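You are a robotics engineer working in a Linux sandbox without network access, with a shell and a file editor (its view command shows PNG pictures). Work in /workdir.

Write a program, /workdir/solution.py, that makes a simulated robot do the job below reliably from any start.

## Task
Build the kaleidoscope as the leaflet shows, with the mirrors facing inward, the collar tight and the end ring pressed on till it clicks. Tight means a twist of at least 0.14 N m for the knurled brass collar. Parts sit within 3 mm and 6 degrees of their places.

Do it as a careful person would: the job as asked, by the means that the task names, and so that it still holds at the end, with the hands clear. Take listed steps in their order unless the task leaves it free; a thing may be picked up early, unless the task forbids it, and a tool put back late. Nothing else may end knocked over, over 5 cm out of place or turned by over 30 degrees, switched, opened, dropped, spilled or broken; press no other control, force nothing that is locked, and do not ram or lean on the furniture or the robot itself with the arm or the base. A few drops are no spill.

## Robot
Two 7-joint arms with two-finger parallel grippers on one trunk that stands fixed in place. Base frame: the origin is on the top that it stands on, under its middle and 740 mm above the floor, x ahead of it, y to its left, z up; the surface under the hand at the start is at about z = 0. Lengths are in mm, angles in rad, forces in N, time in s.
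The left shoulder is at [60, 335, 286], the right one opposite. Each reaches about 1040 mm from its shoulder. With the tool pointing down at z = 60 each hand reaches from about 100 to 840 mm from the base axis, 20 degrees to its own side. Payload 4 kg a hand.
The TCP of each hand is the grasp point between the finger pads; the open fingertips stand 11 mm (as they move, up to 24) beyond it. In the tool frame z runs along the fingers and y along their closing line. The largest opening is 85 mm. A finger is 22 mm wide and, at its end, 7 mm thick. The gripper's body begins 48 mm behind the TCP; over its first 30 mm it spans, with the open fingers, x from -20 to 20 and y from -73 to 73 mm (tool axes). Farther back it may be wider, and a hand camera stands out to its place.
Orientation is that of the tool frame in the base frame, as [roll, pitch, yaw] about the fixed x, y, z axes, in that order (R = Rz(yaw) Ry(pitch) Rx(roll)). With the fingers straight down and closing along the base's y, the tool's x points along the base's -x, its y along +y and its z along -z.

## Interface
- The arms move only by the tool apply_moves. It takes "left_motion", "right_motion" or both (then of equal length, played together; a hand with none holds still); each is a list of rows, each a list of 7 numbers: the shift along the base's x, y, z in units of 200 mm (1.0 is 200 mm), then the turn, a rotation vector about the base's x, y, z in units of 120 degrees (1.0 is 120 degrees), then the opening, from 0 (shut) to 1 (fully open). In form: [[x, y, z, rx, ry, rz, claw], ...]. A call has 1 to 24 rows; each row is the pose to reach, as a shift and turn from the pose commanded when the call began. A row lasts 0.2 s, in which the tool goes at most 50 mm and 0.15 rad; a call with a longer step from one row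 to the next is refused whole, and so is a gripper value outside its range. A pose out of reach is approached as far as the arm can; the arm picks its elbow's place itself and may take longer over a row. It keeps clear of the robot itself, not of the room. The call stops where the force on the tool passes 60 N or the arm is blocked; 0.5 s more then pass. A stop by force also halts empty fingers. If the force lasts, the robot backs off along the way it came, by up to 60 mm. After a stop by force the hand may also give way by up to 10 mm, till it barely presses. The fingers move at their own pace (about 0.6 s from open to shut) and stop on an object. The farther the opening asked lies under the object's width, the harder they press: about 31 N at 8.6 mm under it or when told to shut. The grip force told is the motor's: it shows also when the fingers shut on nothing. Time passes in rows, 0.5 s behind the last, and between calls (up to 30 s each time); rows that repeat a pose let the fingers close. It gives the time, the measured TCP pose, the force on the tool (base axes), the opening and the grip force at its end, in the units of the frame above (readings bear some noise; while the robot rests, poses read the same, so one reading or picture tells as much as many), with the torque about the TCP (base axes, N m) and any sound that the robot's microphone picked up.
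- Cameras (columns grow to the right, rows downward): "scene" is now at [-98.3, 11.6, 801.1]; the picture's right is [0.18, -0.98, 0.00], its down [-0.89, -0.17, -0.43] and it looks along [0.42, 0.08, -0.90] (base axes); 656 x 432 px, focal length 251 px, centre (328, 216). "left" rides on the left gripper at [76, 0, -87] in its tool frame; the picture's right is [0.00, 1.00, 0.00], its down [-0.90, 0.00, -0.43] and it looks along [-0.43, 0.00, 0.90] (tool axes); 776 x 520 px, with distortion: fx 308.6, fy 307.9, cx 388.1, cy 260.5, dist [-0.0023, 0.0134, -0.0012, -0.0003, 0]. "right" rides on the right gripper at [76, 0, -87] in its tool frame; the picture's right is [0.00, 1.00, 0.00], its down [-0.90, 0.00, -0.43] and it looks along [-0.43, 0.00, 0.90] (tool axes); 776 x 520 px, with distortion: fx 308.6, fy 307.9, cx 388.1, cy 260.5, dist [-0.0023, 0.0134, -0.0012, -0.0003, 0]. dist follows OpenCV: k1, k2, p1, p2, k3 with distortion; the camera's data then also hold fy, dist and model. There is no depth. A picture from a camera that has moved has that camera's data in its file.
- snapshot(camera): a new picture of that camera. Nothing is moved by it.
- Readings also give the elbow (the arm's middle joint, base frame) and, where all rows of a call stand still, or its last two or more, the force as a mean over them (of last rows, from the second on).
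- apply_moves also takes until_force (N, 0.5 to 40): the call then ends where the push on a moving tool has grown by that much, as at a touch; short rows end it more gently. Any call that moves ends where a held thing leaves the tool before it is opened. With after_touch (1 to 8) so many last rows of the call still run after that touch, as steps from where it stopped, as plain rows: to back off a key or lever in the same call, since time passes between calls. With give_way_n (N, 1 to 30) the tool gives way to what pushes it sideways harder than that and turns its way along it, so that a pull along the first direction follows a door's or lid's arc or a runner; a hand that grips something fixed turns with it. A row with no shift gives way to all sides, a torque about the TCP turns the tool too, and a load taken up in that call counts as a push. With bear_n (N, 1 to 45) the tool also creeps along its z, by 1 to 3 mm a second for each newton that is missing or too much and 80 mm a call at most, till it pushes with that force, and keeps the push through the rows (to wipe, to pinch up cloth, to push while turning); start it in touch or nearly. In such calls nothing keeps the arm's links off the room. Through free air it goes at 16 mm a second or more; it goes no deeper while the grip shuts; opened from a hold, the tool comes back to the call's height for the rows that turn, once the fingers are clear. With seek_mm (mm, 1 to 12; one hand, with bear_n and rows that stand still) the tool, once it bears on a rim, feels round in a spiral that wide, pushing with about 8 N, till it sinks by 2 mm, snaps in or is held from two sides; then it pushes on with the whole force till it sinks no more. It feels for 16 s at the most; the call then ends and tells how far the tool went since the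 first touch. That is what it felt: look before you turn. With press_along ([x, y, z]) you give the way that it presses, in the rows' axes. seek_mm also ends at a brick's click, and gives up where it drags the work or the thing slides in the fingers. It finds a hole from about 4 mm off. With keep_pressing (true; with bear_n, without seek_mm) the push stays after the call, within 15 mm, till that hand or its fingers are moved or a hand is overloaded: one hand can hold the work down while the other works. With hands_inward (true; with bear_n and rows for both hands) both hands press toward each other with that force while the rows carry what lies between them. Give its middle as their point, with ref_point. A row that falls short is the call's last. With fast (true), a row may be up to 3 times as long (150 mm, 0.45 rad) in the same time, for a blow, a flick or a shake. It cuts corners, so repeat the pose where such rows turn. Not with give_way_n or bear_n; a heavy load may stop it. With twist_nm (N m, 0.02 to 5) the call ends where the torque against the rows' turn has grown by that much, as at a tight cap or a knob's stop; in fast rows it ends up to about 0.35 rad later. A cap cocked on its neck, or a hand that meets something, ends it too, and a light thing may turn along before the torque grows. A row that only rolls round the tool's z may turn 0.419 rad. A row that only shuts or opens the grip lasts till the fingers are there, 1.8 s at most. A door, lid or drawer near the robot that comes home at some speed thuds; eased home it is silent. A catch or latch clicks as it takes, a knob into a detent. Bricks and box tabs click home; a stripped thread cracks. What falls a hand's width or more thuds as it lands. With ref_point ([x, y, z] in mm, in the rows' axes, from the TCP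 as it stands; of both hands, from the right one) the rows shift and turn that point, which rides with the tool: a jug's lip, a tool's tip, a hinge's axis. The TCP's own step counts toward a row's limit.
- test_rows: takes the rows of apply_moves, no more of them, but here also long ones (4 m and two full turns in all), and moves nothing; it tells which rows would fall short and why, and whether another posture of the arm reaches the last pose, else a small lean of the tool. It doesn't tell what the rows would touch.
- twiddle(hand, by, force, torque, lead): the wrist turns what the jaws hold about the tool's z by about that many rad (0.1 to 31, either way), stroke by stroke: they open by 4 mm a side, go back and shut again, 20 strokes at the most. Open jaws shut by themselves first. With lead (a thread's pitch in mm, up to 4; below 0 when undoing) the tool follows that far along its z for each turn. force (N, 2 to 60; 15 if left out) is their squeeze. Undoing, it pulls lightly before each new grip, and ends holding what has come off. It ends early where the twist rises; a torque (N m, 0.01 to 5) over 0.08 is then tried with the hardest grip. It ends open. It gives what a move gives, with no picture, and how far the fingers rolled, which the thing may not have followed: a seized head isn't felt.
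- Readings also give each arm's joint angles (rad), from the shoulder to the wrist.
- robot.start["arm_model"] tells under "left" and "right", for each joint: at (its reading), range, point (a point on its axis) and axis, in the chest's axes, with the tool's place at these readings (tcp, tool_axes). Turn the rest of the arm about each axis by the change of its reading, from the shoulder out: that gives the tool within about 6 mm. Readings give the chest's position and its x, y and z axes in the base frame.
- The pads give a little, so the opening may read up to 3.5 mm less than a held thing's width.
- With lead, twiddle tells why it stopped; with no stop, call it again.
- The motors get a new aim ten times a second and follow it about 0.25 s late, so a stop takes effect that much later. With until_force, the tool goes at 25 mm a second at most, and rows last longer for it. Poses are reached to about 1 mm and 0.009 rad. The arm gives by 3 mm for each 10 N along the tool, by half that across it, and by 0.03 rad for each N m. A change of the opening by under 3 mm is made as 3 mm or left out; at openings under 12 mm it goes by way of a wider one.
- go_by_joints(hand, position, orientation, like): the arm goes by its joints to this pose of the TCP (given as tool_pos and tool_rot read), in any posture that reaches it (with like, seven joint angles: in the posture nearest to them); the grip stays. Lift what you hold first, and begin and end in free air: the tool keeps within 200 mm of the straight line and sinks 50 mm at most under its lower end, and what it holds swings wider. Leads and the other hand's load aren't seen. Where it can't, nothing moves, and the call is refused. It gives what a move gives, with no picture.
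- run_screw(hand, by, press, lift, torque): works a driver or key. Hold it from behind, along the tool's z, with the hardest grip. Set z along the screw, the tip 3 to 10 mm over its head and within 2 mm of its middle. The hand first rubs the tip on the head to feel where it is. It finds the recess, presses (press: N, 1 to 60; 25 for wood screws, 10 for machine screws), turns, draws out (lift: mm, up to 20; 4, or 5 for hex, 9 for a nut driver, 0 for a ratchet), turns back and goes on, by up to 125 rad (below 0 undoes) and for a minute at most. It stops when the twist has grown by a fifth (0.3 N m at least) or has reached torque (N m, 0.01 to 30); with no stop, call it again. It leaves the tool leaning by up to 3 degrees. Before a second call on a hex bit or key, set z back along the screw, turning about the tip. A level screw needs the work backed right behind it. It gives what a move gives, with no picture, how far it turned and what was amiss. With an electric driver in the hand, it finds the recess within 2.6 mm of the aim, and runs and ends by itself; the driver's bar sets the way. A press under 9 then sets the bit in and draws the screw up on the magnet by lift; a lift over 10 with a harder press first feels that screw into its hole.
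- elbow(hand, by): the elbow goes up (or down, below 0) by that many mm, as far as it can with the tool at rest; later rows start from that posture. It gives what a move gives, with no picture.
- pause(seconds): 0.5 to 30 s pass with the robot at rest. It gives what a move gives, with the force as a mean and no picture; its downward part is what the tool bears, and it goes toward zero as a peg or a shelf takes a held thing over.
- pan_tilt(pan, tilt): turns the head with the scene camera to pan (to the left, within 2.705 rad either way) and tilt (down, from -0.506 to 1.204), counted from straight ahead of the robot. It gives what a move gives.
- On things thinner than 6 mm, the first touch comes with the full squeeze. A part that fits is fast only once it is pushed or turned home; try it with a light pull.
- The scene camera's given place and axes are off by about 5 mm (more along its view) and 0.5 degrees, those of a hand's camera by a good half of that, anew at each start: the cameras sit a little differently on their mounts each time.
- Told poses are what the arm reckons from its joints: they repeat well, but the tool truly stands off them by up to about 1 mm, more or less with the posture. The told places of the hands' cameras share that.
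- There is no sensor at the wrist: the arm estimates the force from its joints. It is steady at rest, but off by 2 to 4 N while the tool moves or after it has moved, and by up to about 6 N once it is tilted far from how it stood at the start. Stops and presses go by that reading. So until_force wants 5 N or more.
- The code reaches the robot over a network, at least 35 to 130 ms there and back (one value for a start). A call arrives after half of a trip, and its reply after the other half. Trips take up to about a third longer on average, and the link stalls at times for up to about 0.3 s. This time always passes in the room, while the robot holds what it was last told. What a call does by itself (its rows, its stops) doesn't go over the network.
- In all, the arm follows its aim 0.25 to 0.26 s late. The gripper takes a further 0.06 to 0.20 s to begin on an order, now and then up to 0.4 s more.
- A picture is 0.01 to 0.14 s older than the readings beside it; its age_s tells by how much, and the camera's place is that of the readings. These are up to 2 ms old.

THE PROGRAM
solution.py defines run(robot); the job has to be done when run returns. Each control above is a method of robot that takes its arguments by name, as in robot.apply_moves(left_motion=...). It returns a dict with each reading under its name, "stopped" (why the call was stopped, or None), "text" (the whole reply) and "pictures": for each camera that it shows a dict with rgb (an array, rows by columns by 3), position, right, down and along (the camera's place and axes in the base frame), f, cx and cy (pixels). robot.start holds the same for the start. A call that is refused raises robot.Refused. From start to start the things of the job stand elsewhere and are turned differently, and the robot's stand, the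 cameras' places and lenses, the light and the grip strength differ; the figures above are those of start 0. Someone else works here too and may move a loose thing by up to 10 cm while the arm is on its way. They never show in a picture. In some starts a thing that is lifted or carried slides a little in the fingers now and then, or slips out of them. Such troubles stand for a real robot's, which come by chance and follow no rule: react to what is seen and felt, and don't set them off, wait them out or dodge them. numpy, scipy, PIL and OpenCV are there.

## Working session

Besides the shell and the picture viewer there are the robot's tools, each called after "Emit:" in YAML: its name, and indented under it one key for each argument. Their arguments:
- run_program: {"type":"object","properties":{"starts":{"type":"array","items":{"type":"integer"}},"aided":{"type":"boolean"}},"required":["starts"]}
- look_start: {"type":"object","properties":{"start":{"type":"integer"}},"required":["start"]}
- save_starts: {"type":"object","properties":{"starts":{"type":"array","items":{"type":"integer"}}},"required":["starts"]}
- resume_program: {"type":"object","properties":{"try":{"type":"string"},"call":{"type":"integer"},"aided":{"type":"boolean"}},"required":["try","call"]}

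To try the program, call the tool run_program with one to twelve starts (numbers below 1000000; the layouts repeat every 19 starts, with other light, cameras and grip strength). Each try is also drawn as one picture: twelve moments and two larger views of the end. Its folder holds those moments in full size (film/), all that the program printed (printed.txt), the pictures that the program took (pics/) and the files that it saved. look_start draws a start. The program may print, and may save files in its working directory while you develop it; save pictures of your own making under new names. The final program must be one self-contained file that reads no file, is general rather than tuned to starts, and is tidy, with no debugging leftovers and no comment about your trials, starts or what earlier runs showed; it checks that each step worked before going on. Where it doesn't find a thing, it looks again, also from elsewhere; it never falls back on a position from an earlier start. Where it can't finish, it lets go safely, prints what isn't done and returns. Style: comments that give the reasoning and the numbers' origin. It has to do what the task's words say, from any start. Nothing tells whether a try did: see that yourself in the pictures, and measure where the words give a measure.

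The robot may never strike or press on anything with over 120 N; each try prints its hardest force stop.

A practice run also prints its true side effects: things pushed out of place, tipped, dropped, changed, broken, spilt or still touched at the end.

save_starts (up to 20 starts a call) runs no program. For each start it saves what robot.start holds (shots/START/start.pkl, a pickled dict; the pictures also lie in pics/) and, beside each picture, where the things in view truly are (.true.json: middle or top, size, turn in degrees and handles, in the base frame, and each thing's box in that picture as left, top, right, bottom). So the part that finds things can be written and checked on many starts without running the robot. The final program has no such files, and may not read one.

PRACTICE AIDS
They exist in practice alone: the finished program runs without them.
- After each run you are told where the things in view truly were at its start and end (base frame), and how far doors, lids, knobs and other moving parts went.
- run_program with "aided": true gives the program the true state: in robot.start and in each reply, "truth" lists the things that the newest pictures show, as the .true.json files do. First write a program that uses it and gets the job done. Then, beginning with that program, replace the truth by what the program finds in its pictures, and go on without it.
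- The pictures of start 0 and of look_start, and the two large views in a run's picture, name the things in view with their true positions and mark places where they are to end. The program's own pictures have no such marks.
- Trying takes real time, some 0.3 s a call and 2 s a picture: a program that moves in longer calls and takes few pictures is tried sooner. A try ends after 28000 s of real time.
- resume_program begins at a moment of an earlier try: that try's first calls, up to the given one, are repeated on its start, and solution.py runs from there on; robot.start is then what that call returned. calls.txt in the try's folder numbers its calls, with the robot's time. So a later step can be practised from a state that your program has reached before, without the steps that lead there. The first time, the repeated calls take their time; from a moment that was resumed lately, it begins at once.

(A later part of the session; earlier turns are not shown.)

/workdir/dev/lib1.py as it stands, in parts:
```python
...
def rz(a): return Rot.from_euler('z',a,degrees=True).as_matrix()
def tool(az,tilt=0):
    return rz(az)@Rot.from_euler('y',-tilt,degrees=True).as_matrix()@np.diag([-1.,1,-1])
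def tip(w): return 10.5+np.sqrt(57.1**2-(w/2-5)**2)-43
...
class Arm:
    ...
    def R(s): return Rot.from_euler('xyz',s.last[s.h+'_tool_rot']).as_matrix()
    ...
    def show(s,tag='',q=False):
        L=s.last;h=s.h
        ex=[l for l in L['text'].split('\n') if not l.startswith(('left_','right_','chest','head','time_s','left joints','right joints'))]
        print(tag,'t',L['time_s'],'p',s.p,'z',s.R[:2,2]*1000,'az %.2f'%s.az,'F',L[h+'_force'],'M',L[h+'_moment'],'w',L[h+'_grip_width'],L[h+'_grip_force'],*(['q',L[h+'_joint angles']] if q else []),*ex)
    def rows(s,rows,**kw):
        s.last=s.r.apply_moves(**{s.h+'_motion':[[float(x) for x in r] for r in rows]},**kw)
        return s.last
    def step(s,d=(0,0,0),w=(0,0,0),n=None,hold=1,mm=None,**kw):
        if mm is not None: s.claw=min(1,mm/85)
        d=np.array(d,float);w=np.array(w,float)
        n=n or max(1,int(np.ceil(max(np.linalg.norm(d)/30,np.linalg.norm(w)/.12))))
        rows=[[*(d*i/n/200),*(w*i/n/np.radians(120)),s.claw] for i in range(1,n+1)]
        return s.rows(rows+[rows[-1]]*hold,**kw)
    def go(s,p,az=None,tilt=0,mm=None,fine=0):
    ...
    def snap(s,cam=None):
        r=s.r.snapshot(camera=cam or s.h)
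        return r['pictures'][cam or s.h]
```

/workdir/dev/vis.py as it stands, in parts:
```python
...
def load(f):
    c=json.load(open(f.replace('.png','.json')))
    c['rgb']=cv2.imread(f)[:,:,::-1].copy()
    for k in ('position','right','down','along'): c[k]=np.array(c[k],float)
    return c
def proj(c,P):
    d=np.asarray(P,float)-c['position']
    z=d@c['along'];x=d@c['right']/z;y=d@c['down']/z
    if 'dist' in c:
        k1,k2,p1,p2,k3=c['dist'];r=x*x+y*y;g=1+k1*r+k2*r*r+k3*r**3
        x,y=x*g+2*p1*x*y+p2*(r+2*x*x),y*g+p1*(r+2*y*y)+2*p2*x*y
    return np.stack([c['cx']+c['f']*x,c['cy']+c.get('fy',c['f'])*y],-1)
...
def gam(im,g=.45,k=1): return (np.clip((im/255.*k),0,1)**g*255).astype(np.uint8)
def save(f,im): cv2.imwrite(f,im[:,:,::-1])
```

View /workdir/pics/a.png

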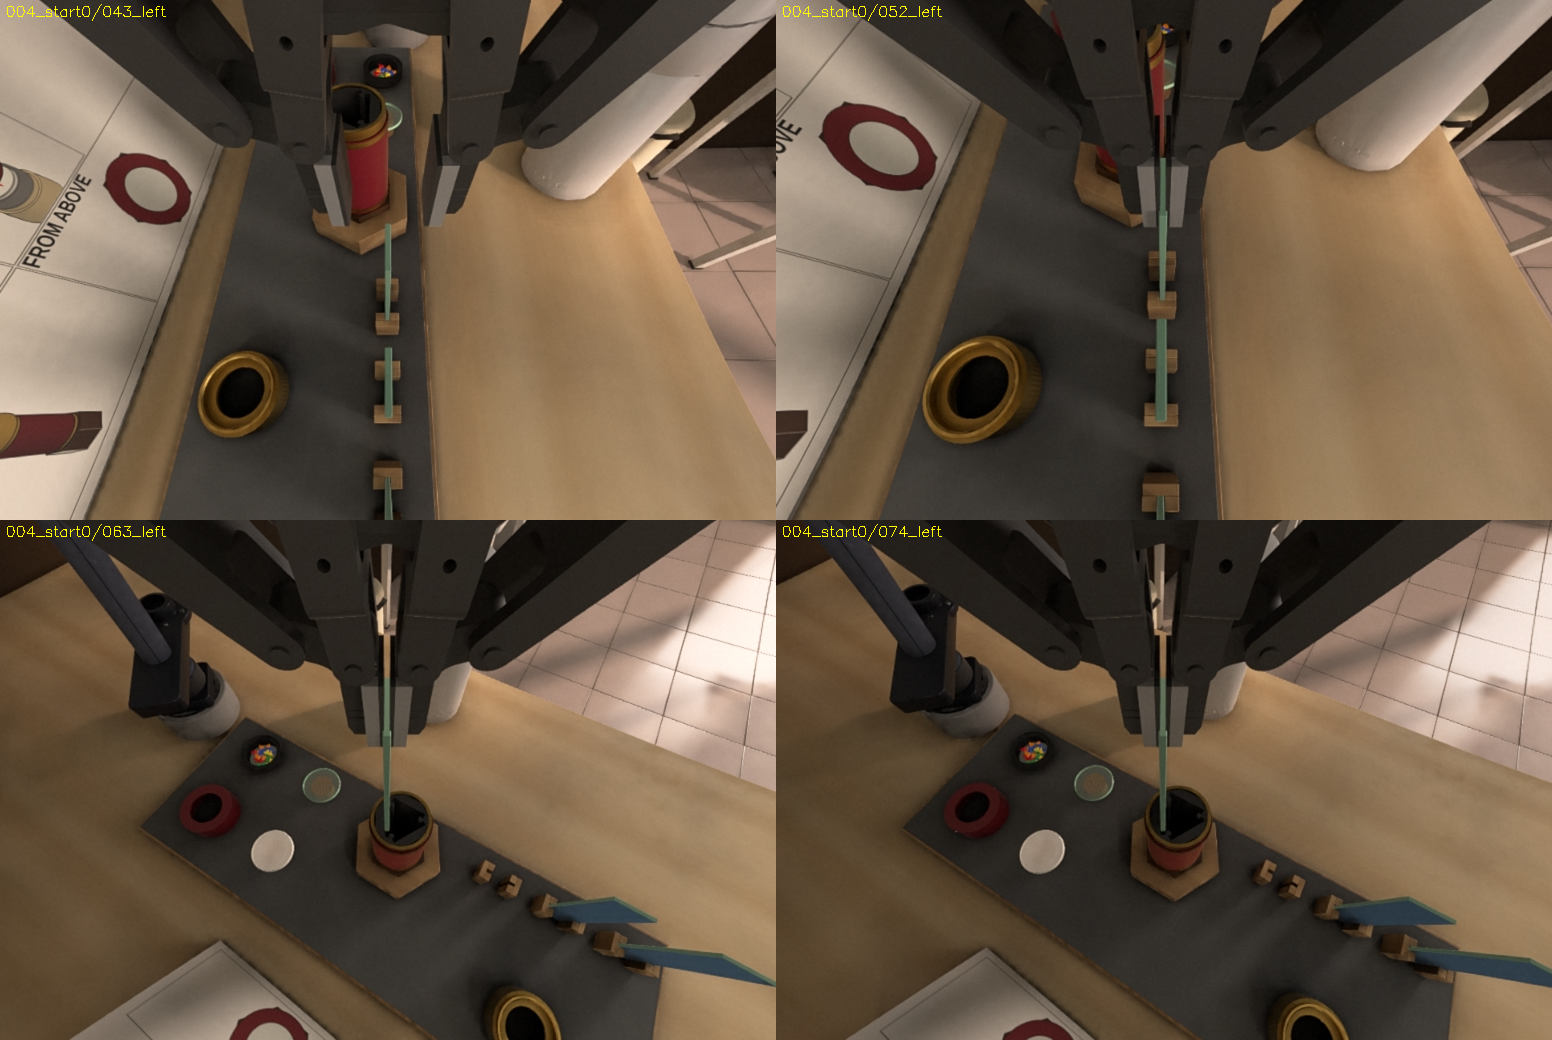

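Emit:
run_program:
  starts: [0]

```text
start 0: the program ran to its end; ended at 45 s after 69 calls; force stops 0; side effects: none; picture: runs/005_start0/film.png
truly, at the start (base frame, mm): mirror strip middle [424.0, 403.0, 81.0], turned -135.0 degrees; mirror strip middle [378.0, 357.0, 81.0], turned -135.0 degrees; mirror strip middle [332.0, 311.0, 81.0], turned -135.0 degrees; clear round pane middle [180.0, 152.0, 40.0], turned -45.0 degrees; glass chip dish middle [113.0, 85.0, 28.0], turned -45.0 degrees; frosted round pane middle [244.0, 88.0, 40.0], turned -45.0 degrees; knurled brass collar middle [453.0, 283.0, 35.0], turned -45.0 degrees; red end ring middle [177.0, 21.0, 32.0], turned -45.0 degrees; kaleidoscope barrel middle [276.0, 219.0, 81.0], turned -135.0 degrees; kaleidoscope leaflet middle [534.0, 87.0, 133.0], turned -137.0 degrees
truly, at the end (base frame, mm): mirror strip middle [424.0, 403.0, 81.0], turned -135.0 degrees; mirror strip middle [378.0, 357.0, 81.0], turned -135.0 degrees; mirror strip middle [332.0, 311.0, 81.0], turned -135.0 degrees; clear round pane middle [180.0, 152.0, 40.0], turned -45.0 degrees; glass chip dish middle [113.0, 85.0, 28.0], turned -45.0 degrees; frosted round pane middle [244.0, 88.0, 40.0], turned -45.0 degrees; knurled brass collar middle [453.0, 283.0, 35.0], turned -45.0 degrees; red end ring middle [177.0, 21.0, 32.0], turned -45.0 degrees; kaleidoscope barrel middle [276.0, 219.0, 81.0], turned -135.0 degrees; kaleidoscope work board middle [301.0, 194.0, 24.0], turned -135.0 degrees; kaleidoscope leaflet middle [534.0, 87.0, 133.0], turned -137.0 degrees
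```

```bash
cd /workdir; cat > t3.py <<'E'
import sys;sys.path.insert(0,'dev')
from vis import *
import pickle
m,log=pickle.load(open('runs/005_start0/log.pkl','rb'))
def Rc(c): return np.array([c['right'],c['down'],c['along']]).T
c0=log[0][3];L0=log[0][2]
g=lambda c:cv2.cvtColor(c['rgb'],cv2.COLOR_RGB2GRAY).astype(np.float32)
R0=Rot.from_euler('xyz',L0['left_tool_rot'])
uv0=proj(c0,[276,219,142]);u,v=uv0.astype(int)
tm=g(c0)[v-70:v+70,u-70:u+70]
for tag,cmd,L,c in log:
    dp=np.array(L['left_tool_pos'])-L0['left_tool_pos']
    dr=(Rot.from_euler('xyz',L['left_tool_rot'])*R0.inv()).as_rotvec()*1000
    cr=Rot.from_matrix(Rc(c)@Rc(c0).T)
    tp=c['position']+cr.apply(np.array(L0['left_tool_pos'])-c0['position'])-L0['left_tool_pos']
    M=np.float32([[1,0,u-70],[0,1,v-70]])
    try: cv2.findTransformECC(tm,g(c),M,cv2.MOTION_TRANSLATION)
    except: pass
    print(tag.ljust(5),'told',dp,dr.round(0),'cam',tp,cr.as_rotvec().round(4)*1000,'pred',proj(c,[276,219,142])-uv0,'seen',M[:,2]-[u-70,v-70], ((np.array(L['left_joint angles'])-L0['left_joint angles'])*1000).round().astype(int))
E
python3 t3.py
```

```text
go    told [0. 0. 0.] [0. 0. 0.] cam [0. 0. 0.] [-0. -0. -0.] pred [0. 0.] seen [-0. -0.] [0 0 0 0 0 0 0]
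still told [0.  0.1 0.2] [0. 0. 2.] cam [ 0.01 -0.02  0.16] [-0.6 -0.3  1. ] pred [-0.09 -0.1 ] seen [-0.   -0.07] [-2  0  0  0 -2  0  0]
still told [0.  0.1 0.1] [0. 0. 2.] cam [ 0.   -0.01  0.07] [-0.4 -0.2  1. ] pred [-0.06 -0.05] seen [-0.01 -0.09] [-2  0  0  0 -2  0  0]
still told [0.  0.1 0.2] [0. 0. 2.] cam [ 0.   -0.01  0.07] [-0.4 -0.3  1. ] pred [-0.06 -0.05] seen [-0.01 -0.09] [-2  0  0  0 -2  0  0]
x     told [0.  0.1 0.2] [0. 0. 2.] cam [ 0.   -0.01  0.17] [-0.4 -0.3  1. ] pred [-0.06 -0.15] seen [ 0.   -0.07] [-2  0  0  0 -2  0  0]
x     told [0.  0.1 0.1] [0. 0. 2.] cam [ 0.   -0.01  0.17] [-0.4 -0.3  1. ] pred [-0.06 -0.15] seen [ 0.   -0.09] [-2  0  0  0 -2  0  0]
x     told [0.  0.1 0.1] [0. 0. 2.] cam [ 0.01 -0.01  0.07] [-0.5 -0.3  0.9] pred [-0.06 -0.04] seen [-0.   -0.08] [-2  0  0  0 -2  0  0]
x     told [ 1.2  0.4 -0.2] [0. 0. 2.] cam [1.02 0.26 0.08] [ 0.  -0.3  0.6] pred [1.02 1.54] seen [0.83 1.49] [-4  1  2 -2 -2  0  2]
x     told [ 1.1  0.4 -0.2] [0. 0. 2.] cam [0.93 0.26 0.06] [ 0.  -0.5  0.5] pred [0.99 1.4 ] seen [0.82 1.45] [-4  1  2 -2 -2  0  2]
x     told [ 1.1  0.4 -0.2] [0. 0. 2.] cam [0.93 0.26 0.07] [ 0.  -0.5  0.5] pred [0.99 1.4 ] seen [0.82 1.44] [-4  1  2 -2 -2  0  2]
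x     told [ 1.1  0.4 -0.2] [0. 0. 2.] cam [0.93 0.25 0.06] [-0.  -0.5  0.6] pred [0.99 1.4 ] seen [0.8  1.45] [-4  1  2 -2 -2  0  2]
x     told [ 1.1  0.4 -0.2] [0. 0. 2.] cam [0.93 0.26 0.06] [ 0.  -0.5  0.5] pred [0.99 1.4 ] seen [0.78 1.45] [-4  1  2 -2 -2  0  2]
x     told [ 1.1  0.4 -0.2] [0. 0. 2.] cam [0.93 0.26 0.07] [ 0.  -0.5  0.6] pred [0.97 1.4 ] seen [0.79 1.41] [-4  1  2 -2 -2  0  2]
x     told [-0.1  0.1 -0.1] [0. 0. 2.] cam [0.04 0.07 0.06] [-0.1 -0.6  0.3] pred [0.15 0.03] seen [-0.03 -0.03] [-2  0  0  0 -2  0  0]
x     told [ 0.   0.1 -0.1] [0. 0. 2.] cam [0.02 0.06 0.07] [-0.1 -0.4  0.4] pred [ 0.13 -0.05] seen [-0.01 -0.01] [-2  0  0  0 -2  0  0]
x     told [ 0.   0.1 -0.1] [0. 0. 2.] cam [0.13 0.06 0.06] [-0.1 -0.5  0.4] pred [0.18 0.15] seen [-0.02  0.01] [-2  0  0  0 -2  0  0]
rx    told [ 0.   0.1 -0.1] [0. 0. 2.] cam [0.13 0.06 0.06] [-0.1 -0.5  0.4] pred [0.18 0.15] seen [-0.02  0.02] [-2  0  0  0 -2  0  0]
rx    told [ 0.   0.1 -0.1] [0. 0. 2.] cam [0.13 0.06 0.06] [-0.1 -0.5  0.4] pred [0.18 0.15] seen [-0.03  0.04] [-2  0  0  0 -2  0  0]
rx    told [ 0.   0.1 -0.1] [0. 0. 2.] cam [0.03 0.06 0.07] [-0.1 -0.4  0.4] pred [ 0.13 -0.02] seen [-0.03 -0.01] [-2  0  0  0 -2  0  0]
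rx    told [ 0.   0.1 -0.1] [0. 0. 2.] cam [0.13 0.06 0.07] [-0.1 -0.4  0.4] pred [0.18 0.15] seen [-0.03  0.02] [-2  0  0  0 -2  0  0]
rx    told [-0.1  0.2  0. ] [8. 1. 2.] cam [-0.01 -0.11  0.05] [8.7 1.1 0.7] pred [ 0.57 -0.31] seen [ 1.19 -0.63] [  3   3  -5  -5   8   7 -16]
rx    told [0.  0.2 0. ] [8. 1. 2.] cam [ 0.11 -0.04  0.03] [8.4 0.8 0.8] pred [ 0.75 -0.09] seen [ 1.18 -0.55] [  3   3  -4  -5   8   6 -16]
rx    told [-0.1  0.2  0. ] [8. 1. 2.] cam [ 0.11 -0.03  0.03] [8.5 0.8 0.8] pred [ 0.77 -0.09] seen [ 1.19 -0.54] [  3   3  -4  -5   8   6 -16]
rx    told [0.  0.3 0. ] [8. 1. 2.] cam [ 0.11 -0.03  0.03] [8.5 0.8 0.8] pred [ 0.77 -0.09] seen [ 1.19 -0.56] [  3   3  -4  -5   8   6 -16]
rx    told [ 0.   0.4 -0.1] [-0. -0.  1.] cam [0.05 0.31 0.24] [-0.1 -0.8  1.1] pred [ 0.6  -0.24] seen [ 0.4  -0.16] [-2  0  0  0 -2  0  0]
rx    told [0.  0.3 0. ] [-0. -0.  1.] cam [0.04 0.22 0.25] [-0.  -0.7  1. ] pred [ 0.45 -0.23] seen [ 0.34 -0.15] [-2  0  0  0 -2  0  0]
rx    told [0.  0.3 0. ] [-0. -0.  1.] cam [0.04 0.22 0.24] [-0.  -0.8  1.1] pred [ 0.43 -0.21] seen [ 0.35 -0.17] [-2  0  0  0 -2  0  0]
rx    told [-0.1  0.3  0. ] [-0. -0.  1.] cam [0.04 0.22 0.25] [-0.  -0.7  1. ] pred [ 0.45 -0.23] seen [ 0.34 -0.14] [-2  0  0  0 -2  0  0]
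z     told [-0.5  0.3 30.4] [-1. -2.  1.] cam [-0.42  0.39 30.5 ] [-0.6 -1.2  0.8] pred [  0.58 -26.56] seen [  1.53 -29.34] [ -4 -58  -4 -64   0 123  -2]
z     told [-0.2  0.3  0.1] [-0. -0.  1.] cam [-0.29 -0.02  0.19] [ 0.5 -0.3  0.9] pred [-0.15 -0.67] seen [ 0.34 -0.65] [-7  0 -5  0 -2  2  0]
z     told [-0.4  0.5 30.6] [-1. -2.  1.] cam [-0.68  0.19 30.77] [-0.5 -1.6  0.9] pred [  0.16 -27.01] seen [  1.44 -30.19] [ -9 -60  -9 -66   0 124  -3]
z     told [-0.6  0.6  0.3] [-0. -0.  1.] cam [-0.61  0.15  0.8 ] [ 0.1 -0.1  0.8] pred [-0.02 -1.89] seen [ 0.18 -1.68] [-12  -2 -11   0   0   4  -2]
z     told [ 0.2  0.6 30. ] [-1. -2.  1.] cam [ 0.19  0.29 29.99] [-0.5 -1.3  0.9] pred [  0.7  -25.23] seen [  1.74 -28.5 ] [-14 -56 -12 -66   0 123   0]
z     told [0.1 0.7 0.1] [-0. -0.  1.] cam [0.09 0.55 0.49] [ 0.1 -0.1  0.8] pred [ 1.08 -0.58] seen [ 0.82 -0.47] [-18   0 -14  -2   0   2   0]
```

```bash
cd /workdir; cat > t2.py <<'E'
import sys;sys.path.insert(0,'dev')
from vis import *
o=[]
for n in ('063','071','074'):
    c=load(f'runs/004_start0/pics/{n}_left.png')
    im=c['rgb'][::-1,::-1][200:350,355:455]
    o.append(gam(cv2.resize(im,None,fx=5,fy=5,interpolation=cv2.INTER_CUBIC),.6,1.5))
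save('pics/a.png',np.hstack(o))
E
python3 t2.py
```

```text
(no output)
```

View /workdir/pics/a.png

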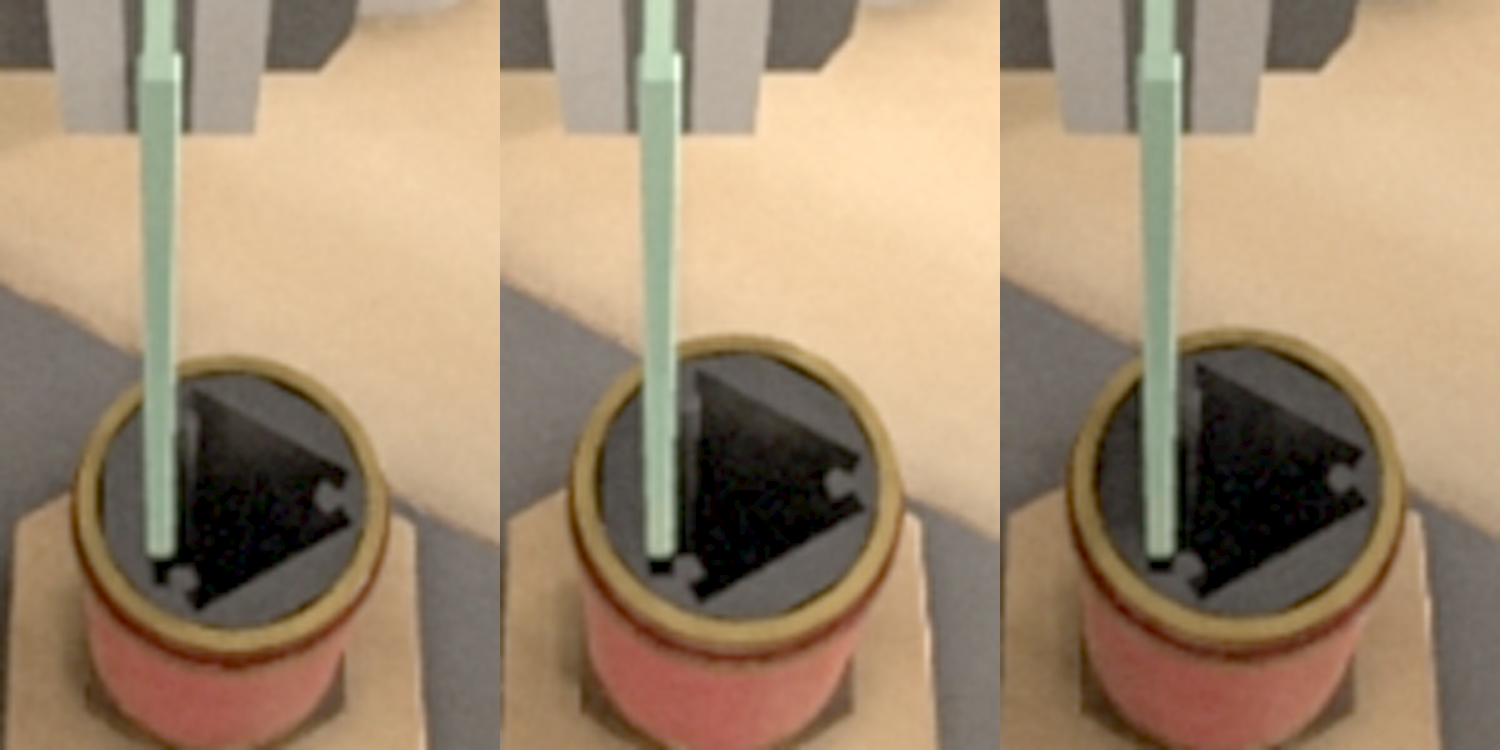

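```bash
cd /workdir; cat > dev/lib2.py <<'E'
from scipy.optimize import least_squares
from scipy.ndimage import gaussian_filter1d
class View:
    def __init__(s,pic,mount=np.zeros(6)):
        s.pic=pic; s.rgb=pic['rgb'].astype(np.float32)
        u,_,v=np.linalg.svd(np.array([pic['right'],pic['down'],pic['along']],float).T)
        s.R0=u@v; s.p0=np.array(pic['position'],float)
        s.K=np.array([[pic['f'],0,pic['cx']],[0,pic.get('fy',pic['f']),pic['cy']],[0,0,1.]])
        s.dist=np.array(pic.get('dist',[0]*5),float)
        s.mount(mount)
    def mount(s,m):
        s.p=s.p0+s.R0@m[:3]; s.R=s.R0@Rot.from_rotvec(m[3:]).as_matrix(); return s
    def px(s,P):
        d=(np.asarray(P,float)-s.p)@s.R
        x,y=d[...,0]/d[...,2],d[...,1]/d[...,2]
        k1,k2,p1,p2,k3=s.dist;r=x*x+y*y;g=1+r*(k1+r*(k2+r*k3))
        x,y=x*g+2*p1*x*y+p2*(r+2*x*x),y*g+p1*(r+2*y*y)+2*p2*x*y
        return np.stack([s.K[0,2]+s.K[0,0]*x,s.K[1,2]+s.K[1,1]*y],-1)
    def at(s,P):
        uv=s.px(P).astype(np.float32)
        return cv2.remap(s.rgb,uv[...,0],uv[...,1],cv2.INTER_CUBIC)
    def local(s,P):
        d=(np.asarray(P,float)-s.p)@s.R
        return d/d[...,2:]
    def plane(s,rays,z):
        d=rays@s.R.T
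        return s.p+d*((z-s.p[2])/d[...,2:])
def edges(v,P,N,span,weight,blur=.25):
    t=np.arange(-span-.5,span+.5001,.1)
    pr=v.at(P[:,None]+N[:,None]*t[:,None])@np.array(weight,np.float32)
    g=gaussian_filter1d(pr,blur/.1,axis=1,order=1,mode='nearest')*10
    k=np.argmax(g[:,5:-5],1)+5;i=np.arange(len(P))
    a,b,c=g[i,k-1],g[i,k],g[i,k+1]
    return t[k]+.1*np.clip(.5*(a-c)/np.minimum(a-2*b+c,-1e-6),-1,1),b
def circle(v,c,r,weight,spans=(3,1.2,.8),n=90):
    a=np.arange(n)*2*np.pi/n;N=np.c_[np.cos(a),np.sin(a),0*a];c=np.array(c,float)
    for span in spans:
        P=c+r*N;t,g=edges(v,P,N,span,weight)
        A=np.c_[N[:,:2],np.ones(n)];w0=(g>.25*np.percentile(g,70))*1.;w=w0
        for sc in (2,1,.5,.3,.2,.2):
            x=np.linalg.lstsq(A*w[:,None],t*w,rcond=None)[0];e=t-A@x
            w=w0/np.sqrt(1+(e/sc)**4)
        c=c+[*x[:2],0];r+=x[2]
    ok=(abs(e)<.3)&(w0>0)
    return c,r,ok.mean(),v.local((P+N*t[:,None])[ok])
BRASS=(1,.6,-.6)
GREEN=(0,1,0)
def calibrate(views,c,z=142.):
    obs=[circle(v,c,21.5,BRASS) for v in views]
    for o in obs: print('  rim',o[0],'%.2f %.2f'%o[1:3])
    def res(x):
        out=[]
        for v,o in zip(views,obs):
            q=v.mount(x[:6]).plane(o[3],x[8])
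            out.append(np.linalg.norm(q[:,:2]-x[6:8],axis=1)-x[9])
        return np.concatenate(out+[x[:3]/3,x[3:6]/.005,[(x[8]-z)/.7]])
    x=least_squares(res,[0]*6+[*c[:2],z,21.5],x_scale=[1]*3+[.01]*3+[1]*4).x
    res(x)
    print('mount',x[:3],x[3:6]*1000,'barrel',x[6:])
    for v in views: print('  ->',circle(v,x[6:9],x[9],BRASS)[:2])
    return x[:6],x[6:9],x[9]
def foot(v,p,R,zf,x0=14.):
    """near lower corner of the mirror's edge; zf: its tool z"""
    ex,ey,ez=R.T
    zs=np.arange(zf-45,zf-6,2.)
    P=p+x0*ex+zs[:,None]*ez;N=np.tile(ey,(len(P),1))
    a,_=edges(v,P-1.5*ey,N,2.5,GREEN,.4);b,_=edges(v,P+1.5*ey,-N,2.5,GREEN,.4)
    y=(a-b)/2;wd=3-a-b
    k=np.polyfit(zs-zf,y,1)
    P=p+x0*ex+zf*ez+(k[1]+np.array([-.5,0,.5]))[:,None]*ey
    t,g=edges(v,P,np.tile(-ex,(3,1)),3,GREEN,.4)
    return np.array([x0-t.mean(),k[1],zf]),k[0],np.median(wd)
E
cat >> dev/lib1.py <<'E'
    def fine(s,p,az,tilt=0,n=4,up=3.,say=False):
        p=np.array(p,float)
        for i in range(n):
            d=p-s.p;w=Rot.from_matrix(tool(az,tilt)@s.R.T).as_rotvec()
            if say: print('   err',d,w*1000)
            if i and np.abs(d).max()<.15 and np.abs(w).max()<.0015: break
            W=list(w/np.radians(120))
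            s.rows([[*((d+[0,0,k])/200),*W,s.claw] for k in (up,0,0)])
E
cat dev/lib1.py dev/lib2.py > solution.py; cat >> solution.py <<'E'
def run(robot):
    A=Arm(robot,'left')
    B=np.array([276,219,0.]); yaw=-45
    W=lambda x,y,z:B+rz(yaw)@[x,y,z]
    vs=[]
    for az,dx,dy,z in ((330,0,0,280),(330,60,0,185),(210,60,0,185),(210,0,0,280),(90,0,0,280),(90,60,0,185),(90,0,0,185)):
        A.go(W(0,0,z)+rz(yaw+az)@[dx,dy,0],yaw+az,mm=85);vs.append(View(A.snap()))
    m,C,r=calibrate(vs,W(0,0,142))
    B=np.array([*C[:2],0]);top=C[2]
    for my,beta in ((105,300),(170,60),(235,180)):
        A.go([*A.p[:2],220]);A.go(W(-25,my,200),yaw+270,mm=25)
        pz=top-14+tip(3)
        A.go(W(-25,my,pz),yaw+270);A.fine(W(-25,my,pz),yaw+270,say=1)
        A.step(mm=0,hold=3);A.show('grip')
        zf=A.p[2]-(top-122)
        A.step([0,0,40],n=8);A.go(W(-25,my,290),yaw+270)
        az=yaw+270+beta;e=rz(yaw+beta)@[1,0,0]
        p=C+11.3*e+[0,0,zf+2]
        A.go(p+[0,0,12],az);A.go(p,az)
        for it in range(4):
            A.fine(p,az);v=View(A.snap(),m)
            c,rr,ok,_=circle(v,C,r,BRASS)
            f,sl,wd=foot(v,A.p,A.R,zf)
            mid=A.p+A.R@(f-[14,0,0])
            err=(c+11.3*e-mid)*[1,1,0]
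            print('servo',c,rr,ok,'foot',f,sl,wd,'err tool',A.R.T@err)
            if np.abs(err).max()<.15: break
            p=np.array([*(A.p+err)[:2],p[2]])
        A.step([0,0,-8],n=16,hold=0,until_force=5);A.show('in');A.snap()
        if A.last['stopped']: return
        A.step([0,0,-(A.p[2]-tip(3)-top-12)],n=20,hold=0,until_force=6);A.show('deep');A.snap()
        A.step(mm=14,hold=2);A.show('open');A.snap()
        A.step([0,0,30]);A.step(mm=60,hold=2);A.snap()
    A.go(W(0,0,185)+rz(A.az)@[60,0,0],A.az,mm=85);A.snap()
    A.go(W(0,0,185)+rz(A.az)@[-30,0,0],A.az,mm=85);A.snap()
E
```

```text
(no output)
```

Emit:
run_program:
  starts: [0]

```text
start 0: the program ran to its end; ended at 62 s after 48 calls; force stops 0; side effects: scope mirror3 is still touched; picture: runs/006_start0/film.png
truly, at the start (base frame, mm): mirror strip middle [424.0, 403.0, 81.0], turned -135.0 degrees; mirror strip middle [378.0, 357.0, 81.0], turned -135.0 degrees; mirror strip middle [332.0, 311.0, 81.0], turned -135.0 degrees; clear round pane middle [180.0, 152.0, 40.0], turned -45.0 degrees; glass chip dish middle [113.0, 85.0, 28.0], turned -45.0 degrees; frosted round pane middle [244.0, 88.0, 40.0], turned -45.0 degrees; knurled brass collar middle [453.0, 283.0, 35.0], turned -45.0 degrees; red end ring middle [177.0, 21.0, 32.0], turned -45.0 degrees; kaleidoscope barrel middle [276.0, 219.0, 81.0], turned -135.0 degrees; kaleidoscope leaflet middle [534.0, 87.0, 133.0], turned -137.0 degrees
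truly, at the end (base frame, mm): mirror strip middle [424.0, 403.0, 81.0], turned -135.0 degrees; mirror strip middle [378.0, 357.0, 81.0], turned -135.0 degrees; mirror strip middle [273.0, 209.0, 203.0], turned 165.0 degrees; clear round pane middle [180.0, 152.0, 40.0], turned -45.0 degrees; glass chip dish middle [113.0, 85.0, 28.0], turned -45.0 degrees; frosted round pane middle [244.0, 88.0, 40.0], turned -45.0 degrees; knurled brass collar middle [453.0, 283.0, 35.0], turned -45.0 degrees; red end ring middle [177.0, 21.0, 32.0], turned -45.0 degrees; kaleidoscope barrel middle [276.0, 219.0, 81.0], turned -135.0 degrees; kaleidoscope work board middle [301.0, 194.0, 24.0], turned -135.0 degrees; kaleidoscope leaflet middle [534.0, 87.0, 133.0], turned -137.0 degrees
  rim [276.47 220.08 142.  ] 21.62 0.99
  rim [276.36 220.32 142.  ] 21.81 1.00
  rim [277.41 218.28 142.  ] 21.78 1.00
  rim [277.07 218.33 142.  ] 21.65 1.00
  rim [275.35 218.75 142.  ] 21.54 1.00
  rim [275.21 218.24 142.  ] 21.76 1.00
  rim [276.2  219.13 142.  ] 21.67 1.00
mount [-0.03  0.05  2.9 ] [-2.16 -1.5  -2.63] barrel [276.33 219.   142.13  21.33]
  -> (array([276.27, 219.08, 142.13]), np.float64(21.38007266143584))
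  -> (array([276.36, 219.01, 142.13]), np.float64(21.360059643686718))
  -> (array([276.29, 218.93, 142.13]), np.float64(21.32336881442473))
  -> (array([276.33, 219.01, 142.13]), np.float64(21.405711731177515))
  -> (array([276.32, 219.07, 142.13]), np.float64(21.302246317456465))
  -> (array([276.35, 218.9 , 142.13]), np.float64(21.304611701918557))
  -> (array([276.4 , 219.01, 142.13]), np.float64(21.259187484572806))
   err [0.2  0.53 0.22] [ 0.99 -1.83  3.4 ]
   err [0.1  0.63 0.02] [ 2.54 -0.29  3.4 ]
   err [-0.6  -0.77  0.52] [ 2.54 -0.28 -4.6 ]
   err [0.3  0.13 0.12] [-3.95 -1.13  0.39]
grip t 33.3 p [332.7 310.9 152.5] z [-1.12  3.96] az -135.02 F [-0.9, -0.7, 0.8] M [0.2, -0.24, -0.07] w 2.6 25.7
servo [276.19 219.12 142.13] 21.38170381170236 0.9444444444444444 foot [ 14.36  -0.13 132.37] -0.0034425402609622696 3.505158596672113 err tool [-0.01 -0.3   0.  ]
servo [276.11 219.15 142.13] 21.357452941177527 0.9333333333333333 foot [ 14.01  -0.09 132.37] -0.004083287710949994 3.4670361376192838 err tool [ 0.12 -0.83  0.  ]
servo [276.14 219.08 142.13] 21.371576667797687 0.9222222222222223 foot [ 14.12  -0.11 132.37] -0.004593743820064416 3.4638953740213716 err tool [ 0.1   0.16 -0.  ]
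servo [276.08 219.16 142.13] 21.36776057557785 0.9555555555555556 foot [ 13.77  -0.37 132.37] -0.006768312703514361 3.423837761674071 err tool [ 0.3   0.62 -0.  ]
in t 62.0 p [273.1 208.3 274.8] z [-1.52  2.05] az -194.90 F [1.1, -1.9, 2.0] M [0.49, 0.14, -0.05] w 2.6 25.9 stopped in row 9 (left hand): the force on the tool changed by as much as was asked; the commanded pose now lies on the row's line, as far along as the tool got
```

```bash
cd /workdir; cat runs/006*/printed.txt | cut -c1-220; ls runs/006*/pics/*.png | wc
```

```text
  rim [276.47 220.08 142.  ] 21.62 0.99
  rim [276.36 220.32 142.  ] 21.81 1.00
  rim [277.41 218.28 142.  ] 21.78 1.00
  rim [277.07 218.33 142.  ] 21.65 1.00
  rim [275.35 218.75 142.  ] 21.54 1.00
  rim [275.21 218.24 142.  ] 21.76 1.00
  rim [276.2  219.13 142.  ] 21.67 1.00
mount [-0.03  0.05  2.9 ] [-2.16 -1.5  -2.63] barrel [276.33 219.   142.13  21.33]
  -> (array([276.27, 219.08, 142.13]), np.float64(21.38007266143584))
  -> (array([276.36, 219.01, 142.13]), np.float64(21.360059643686718))
  -> (array([276.29, 218.93, 142.13]), np.float64(21.32336881442473))
  -> (array([276.33, 219.01, 142.13]), np.float64(21.405711731177515))
  -> (array([276.32, 219.07, 142.13]), np.float64(21.302246317456465))
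  -> (array([276.35, 218.9 , 142.13]), np.float64(21.304611701918557))
  -> (array([276.4 , 219.01, 142.13]), np.float64(21.259187484572806))
   err [0.2  0.53 0.22] [ 0.99 -1.83  3.4 ]
   err [0.1  0.63 0.02] [ 2.54 -0.29  3.4 ]
   err [-0.6  -0.77  0.52] [ 2.54 -0.28 -4.6 ]
   err [0.3  0.13 0.12] [-3.95 -1.13  0.39]
grip t 33.3 p [332.7 310.9 152.5] z [-1.12  3.96] az -135.02 F [-0.9, -0.7, 0.8] M [0.2, -0.24, -0.07] w 2.6 25.7
servo [276.19 219.12 142.13] 21.38170381170236 0.9444444444444444 foot [ 14.36  -0.13 132.37] -0.0034425402609622696 3.505158596672113 err tool [-0.01 -0.3   0.  ]
servo [276.11 219.15 142.13] 21.357452941177527 0.9333333333333333 foot [ 14.01  -0.09 132.37] -0.004083287710949994 3.4670361376192838 err tool [ 0.12 -0.83  0.  ]
servo [276.14 219.08 142.13] 21.371576667797687 0.9222222222222223 foot [ 14.12  -0.11 132.37] -0.004593743820064416 3.4638953740213716 err tool [ 0.1   0.16 -0.  ]
servo [276.08 219.16 142.13] 21.36776057557785 0.9555555555555556 foot [ 13.77  -0.37 132.37] -0.006768312703514361 3.423837761674071 err tool [ 0.3   0.62 -0.  ]
in t 62.0 p [273.1 208.3 274.8] z [-1.52  2.05] az -194.90 F [1.1, -1.9, 2.0] M [0.49, 0.14, -0.05] w 2.6 25.9 stopped in row 9 (left hand): the force on the tool changed by as much as was asked; the commanded pose now l
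     15      15     512
```

```bash
cd /workdir; cat dev/lib1.py > solution.py; cat >> solution.py <<'E'
def run(robot):
    A=Arm(robot,'left')
    B=np.array([276,219,0.]); yaw=-45
    W=lambda x,y,z:B+rz(yaw)@[x,y,z]
    log=[]
    rng=np.random.default_rng(0)
    A.go(W(0,0,275),yaw+210)
    c=np.zeros(6)
    for mode in range(4):
        for k in range(50):
            t=rng.uniform(-1,1,6)*[1.5,1.5,1.5,.013,.013,.013]
            if mode in(0,3): t[3:]=c[3:]
            if mode==1: t[:3]=c[:3]
            d=t-c;c=t
            A.step(d[:3],d[3:],hold=1,**({'give_way_n':10} if mode==3 else {}))
            log.append((mode,c,A.p,A.R,A.last['left_joint angles'],A.F))
    pickle.dump(log,open('log.pkl','wb'))
E
cat > dev/plot.py <<'E'
import numpy as np,cv2
def panel(x,y,title='',W=320,H=260,line=False):
    im=np.full((H,W,3),255,np.uint8);x=np.array(x,float);y=np.array(y,float)
    x0,x1,y0,y1=x.min(),x.max()+1e-9,y.min(),y.max()+1e-9
    P=np.c_[20+(x-x0)/(x1-x0)*(W-30),H-20-(y-y0)/(y1-y0)*(H-45)].astype(int)
    for p in P: cv2.circle(im,tuple(p),2,(200,0,0),-1)
    if line: cv2.polylines(im,[P],False,(200,0,0))
    cv2.putText(im,'%s y[%.2f,%.2f] x[%.1f,%.1f]'%(title,y0,y1,x0,x1),(2,12),0,.4,(0,0,0))
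    cv2.rectangle(im,(0,0),(W-1,H-1),(0,0,0))
    return im
E
```

```text
(no output)
```

Emit:
run_program:
  starts: [0]

```text
start 0: the program ran to its end; ended at 209 s after 202 calls; force stops 0; side effects: none; picture: runs/007_start0/film.png
truly, at the start (base frame, mm): mirror strip middle [424.0, 403.0, 81.0], turned -135.0 degrees; mirror strip middle [378.0, 357.0, 81.0], turned -135.0 degrees; mirror strip middle [332.0, 311.0, 81.0], turned -135.0 degrees; clear round pane middle [180.0, 152.0, 40.0], turned -45.0 degrees; glass chip dish middle [113.0, 85.0, 28.0], turned -45.0 degrees; frosted round pane middle [244.0, 88.0, 40.0], turned -45.0 degrees; knurled brass collar middle [453.0, 283.0, 35.0], turned -45.0 degrees; red end ring middle [177.0, 21.0, 32.0], turned -45.0 degrees; kaleidoscope barrel middle [276.0, 219.0, 81.0], turned -135.0 degrees; kaleidoscope leaflet middle [534.0, 87.0, 133.0], turned -137.0 degrees
truly, at the end (base frame, mm): mirror strip middle [424.0, 403.0, 81.0], turned -135.0 degrees; mirror strip middle [378.0, 357.0, 81.0], turned -135.0 degrees; mirror strip middle [332.0, 311.0, 81.0], turned -135.0 degrees; clear round pane middle [180.0, 152.0, 40.0], turned -45.0 degrees; glass chip dish middle [113.0, 85.0, 28.0], turned -45.0 degrees; frosted round pane middle [244.0, 88.0, 40.0], turned -45.0 degrees; knurled brass collar middle [453.0, 283.0, 35.0], turned -45.0 degrees; red end ring middle [177.0, 21.0, 32.0], turned -45.0 degrees; kaleidoscope barrel middle [276.0, 219.0, 81.0], turned -135.0 degrees; kaleidoscope work board middle [301.0, 194.0, 24.0], turned -135.0 degrees; kaleidoscope leaflet middle [534.0, 87.0, 133.0], turned -137.0 degrees
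```

```bash
cd /workdir; cat > t3.py <<'E'
import sys;sys.path.insert(0,'dev')
from vis import *;from plot import *
import pickle,glob
log=pickle.load(open(glob.glob('runs/007*/log.pkl')[0],'rb'))
R0=log[0][3]
M=np.array([l[0] for l in log]);C=np.array([l[1] for l in log]);C[:,3:]*=1000
T=np.array([[*l[2],*Rot.from_matrix(l[3]@R0.T).as_rotvec()*1000] for l in log])
rows=[]
for m,ax in((0,(0,1,2)),(1,(3,4,5)),(2,(0,1,2)),(2,(3,4,5)),(3,(0,1,2))):
    rows.append(np.vstack([panel(C[M==m,a],T[M==m,a],'m%d a%d'%(m,a),H=220) for a in ax]))
cv2.imwrite('pics/a.png',np.hstack(rows))
for m in range(4): print(m,T[M==m].std(0),np.array([l[5] for l in log])[M==m].std(0))
E
python3 t3.py
```

```text
0 [0.82 0.85 1.07 0.   0.   0.  ] [0.82 0.7  0.79]
1 [0.12 0.12 0.29 6.51 7.34 6.67] [0.8  0.68 0.69]
2 [0.99 0.86 0.88 6.88 6.89 6.79] [0.6  0.7  0.71]
3 [0.96 0.79 0.93 0.26 0.96 0.14] [0.62 0.82 0.77]
```

View /workdir/pics/a.png

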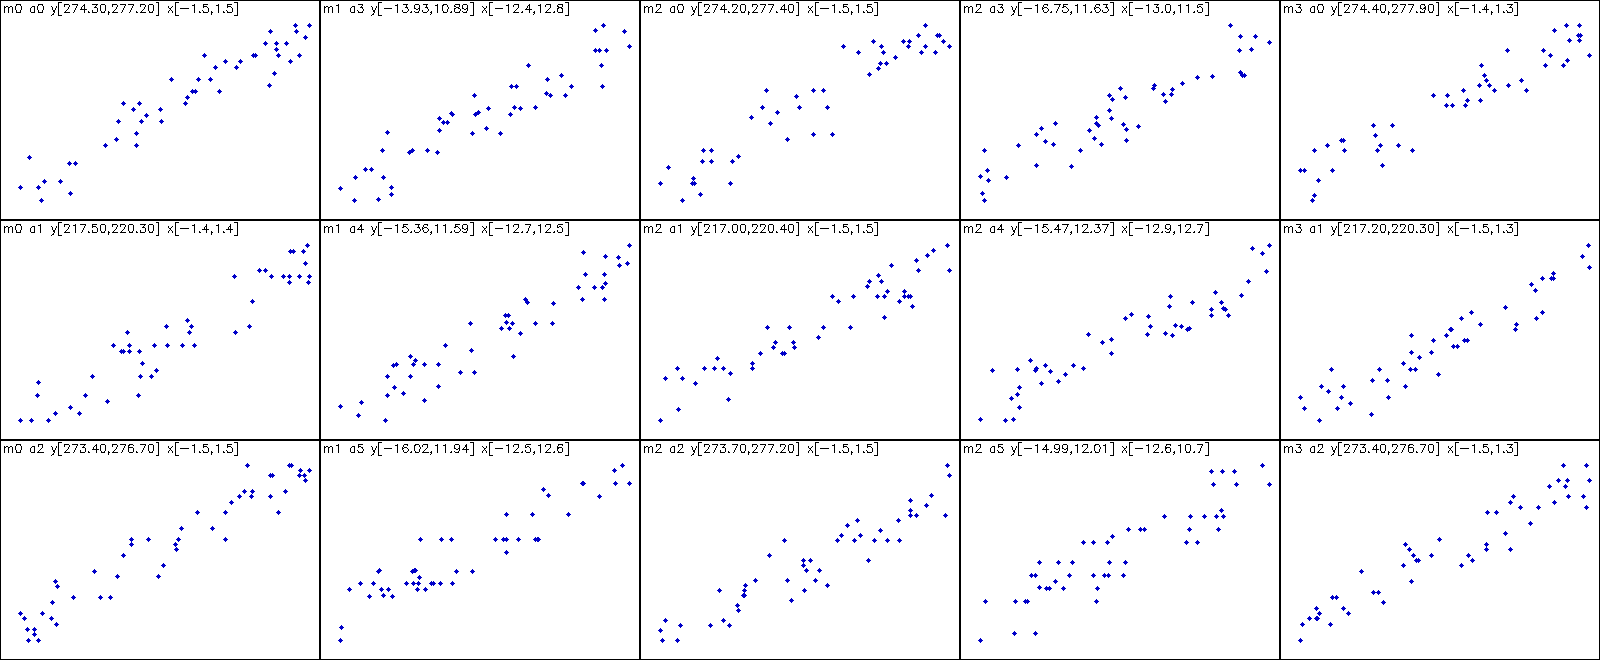

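```bash
cd /workdir; cat >> t3.py <<'E'
def sim(C,q,per,sub,half=.5):
    s=np.zeros(3);c=np.zeros(3);out=[]
    for t in C:
        for f in [*(np.arange(1,sub+1)/sub),1,1]:
            e=c+(t-c)*f-s
            if per=='axis': e=np.where(abs(e)<q*half,0,np.where(abs(e)<q,np.sign(e)*q,e))
            elif per=='round': e=np.round(e/q)*q
            else:
                n=np.linalg.norm(e);e=e*0 if n<q*half else e/n*q if n<q else e
            s=s+e
        c=t;out.append(s)
    return np.array(out)
for nm,sl,ms,qs in(('pos',slice(0,3),(0,2),(.8,1,1.2)),('rot',slice(3,6),(1,2),(7,8.7,10))):
  for per in('axis','norm','round'):
    for sub in(1,2):
      print(nm,per,sub,[ (T[:,sl]-sim(C[:,sl],q,per,sub))[np.isin(M,ms)].std(0).mean().round(2) for q in qs],'none',(T-C)[:,sl][np.isin(M,ms)].std(0).mean().round(2))
for i in range(50,66): print((C[i]-C[i-1])[3:],(T[i]-T[i-1])[3:].round(1),(T[i]-C[i])[3:].round(1))
for i in range(1,16): print((C[i]-C[i-1])[:3],(T[i]-T[i-1])[:3].round(1),(T[i]-C[i]-(T-C).mean(0))[:3].round(1))
E
python3 t3.py
```

```text
0 [0.82 0.85 1.07 0.   0.   0.  ] [0.82 0.7  0.79]
1 [0.12 0.12 0.29 6.51 7.34 6.67] [0.8  0.68 0.69]
2 [0.99 0.86 0.88 6.88 6.89 6.79] [0.6  0.7  0.71]
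3 [0.96 0.79 0.93 0.26 0.96 0.14] [0.62 0.82 0.77]
pos axis 1 [np.float64(0.31), np.float64(0.35), np.float64(0.38)] none 0.3
pos axis 2 [np.float64(0.35), np.float64(0.37), np.float64(0.41)] none 0.3
pos norm 1 [np.float64(0.3), np.float64(0.3), np.float64(0.3)] none 0.3
pos norm 2 [np.float64(0.3), np.float64(0.32), np.float64(0.34)] none 0.3
pos round 1 [np.float64(0.37), np.float64(0.37), np.float64(0.4)] none 0.3
pos round 2 [np.float64(0.37), np.float64(0.37), np.float64(0.4)] none 0.3
rot axis 1 [np.float64(3.08), np.float64(3.31), np.float64(3.56)] none 2.69
rot axis 2 [np.float64(3.28), np.float64(3.59), np.float64(3.9)] none 2.69
rot norm 1 [np.float64(2.7), np.float64(2.74), np.float64(2.7)] none 2.69
rot norm 2 [np.float64(2.76), np.float64(2.94), np.float64(3.0)] none 2.69
rot round 1 [np.float64(3.32), np.float64(3.59), np.float64(3.81)] none 2.69
rot round 2 [np.float64(3.32), np.float64(3.59), np.float64(3.81)] none 2.69
[5.5  1.79 8.47] [ 1.1 -0.3  9. ] [-4.4 -2.1  0.5]
[ -9.38 -10.35 -11.29] [ -8.4 -11.2  -9. ] [-3.3 -3.   2.8]
[-5.8  14.43 -2.9 ] [-2.4 14.1 -7. ] [ 0.  -3.3 -1.3]
[ 9.29  4.49 -5.05] [ 8.1  3.  -0. ] [-1.2 -4.8  3.8]
[  4.95 -13.94   6.34] [ 0.7 -9.5 -0. ] [-5.4 -0.3 -2.6]
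[-16.92  -5.19  14.39] [-11.5 -11.4  13.9] [ 0.  -6.6 -3. ]
[13.88 -3.93 -4.43] [7.8 2.1 0.1] [-6.  -0.6  1.5]
[-12.58   6.09  -3.6 ] [-9.4  7.7 -9. ] [-2.8  1.  -4. ]
[2.04 8.93 3.17] [ 0.  -0.1 10. ] [-4.9 -8.   2.9]
[ 19.48  -6.45 -11.89] [ 24.8  -4.6 -14.9] [ 0.5 -6.1 -0.2]
[-16.77  -7.    -5.75] [-18.   -4.4  -9. ] [-0.8 -3.5 -3.5]
[-3.87  9.87  9.8 ] [-2.4 10.   9. ] [ 0.6 -3.4 -4.3]
[16.08 -9.6  -1.09] [10.4 -8.   0. ] [-5.  -1.8 -3.2]
[-13.82  22.42  -4.94] [-13.1  21.2  -2. ] [-4.2 -3.1 -0.2]
[ 7.09 -3.15 13.47] [7.8 2.  9. ] [-3.6  2.1 -4.7]
[ 11.6   -0.03 -13.04] [11.7 -7.3 -8.1] [-3.5 -5.2  0.3]
[-0.09  1.38  1.51] [-0.6  1.6  1.5] [-0.2  0.4 -0.2]
[ 0.75 -2.09  0.56] [ 0.1 -2.3  0.9] [-0.8  0.2  0.2]
[-1.67  1.17 -2.1 ] [-1.   1.1 -2.2] [-0.1  0.1  0.1]
[ 0.95 -0.12  2.91] [1.1 0.3 2.8] [ 0.   0.6 -0. ]
[ 0.22  0.02 -2.59] [-0.2 -0.3 -2.1] [-0.4  0.3  0.5]
[-0.61  1.5   2.4 ] [-0.3  1.2  2.2] [-0.1 -0.1  0.3]
[ 0.33 -1.65 -1.63] [ 0.3 -1.1 -1.4] [-0.1  0.5  0.5]
[-1.53  1.48  1.19] [-1.8  1.2  1.4] [-0.4  0.2  0.7]
[ 0.76 -2.05 -1.01] [ 1.  -2.3 -1.4] [-0.1 -0.   0.3]
[ 0.21  0.14 -1.08] [-0.1  0.1 -1.4] [-0.4 -0.1 -0. ]
[-0.62  2.23  0.82] [-0.3  2.1  1.1] [-0.1 -0.2  0.3]
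[0.72 0.04 0.4 ] [ 0.8  0.4 -0.2] [-0.1  0.2 -0.3]
[ 1.53 -1.48  0.77] [ 1.4 -2.   1.3] [-0.2 -0.4  0.2]
[-1.6   0.82 -0.14] [-1.2  0.7 -0.3] [ 0.2 -0.5  0. ]
[ 1.54  0.7  -2.09] [ 0.7  1.4 -1.9] [-0.6  0.2  0.2]
```

```bash
cd /workdir; cat dev/lib1.py > solution.py; cat >> solution.py <<'E'
def run(robot):
    A=Arm(robot,'left')
    B=np.array([276,219,0.]); yaw=-45
    W=lambda x,y,z:B+rz(yaw)@[x,y,z]
    rng=np.random.default_rng(0)
    A.go(W(0,0,275),yaw+210)
    c=np.zeros(6);R0=A.R
    U=np.array([200]*3+[np.radians(120)]*3)
    for mode,(hp,hr,fr) in enumerate(((2.6,.024,0),(5,.045,0),(2.6,.024,1),(5,.045,1))):
        E=[]
        for k in range(14):
            t=rng.uniform(-1,1,6)*[1.5,1.5,1.5,.013,.013,.013]
            d=t-c;c=t
            F=A.R if fr else np.eye(3)
            h=np.r_[F@np.ones(3)*hp,F@np.ones(3)*hr]
            A.rows([[*(x/U),1] for x in (d+h,d+h,d,d)])
            E.append(np.r_[A.p-c[:3],(Rot.from_matrix(A.R@R0.T).as_rotvec()-c[3:])*1000])
        print(mode,np.mean(E,0),np.std(E,0))
E
```

```text
(no output)
```

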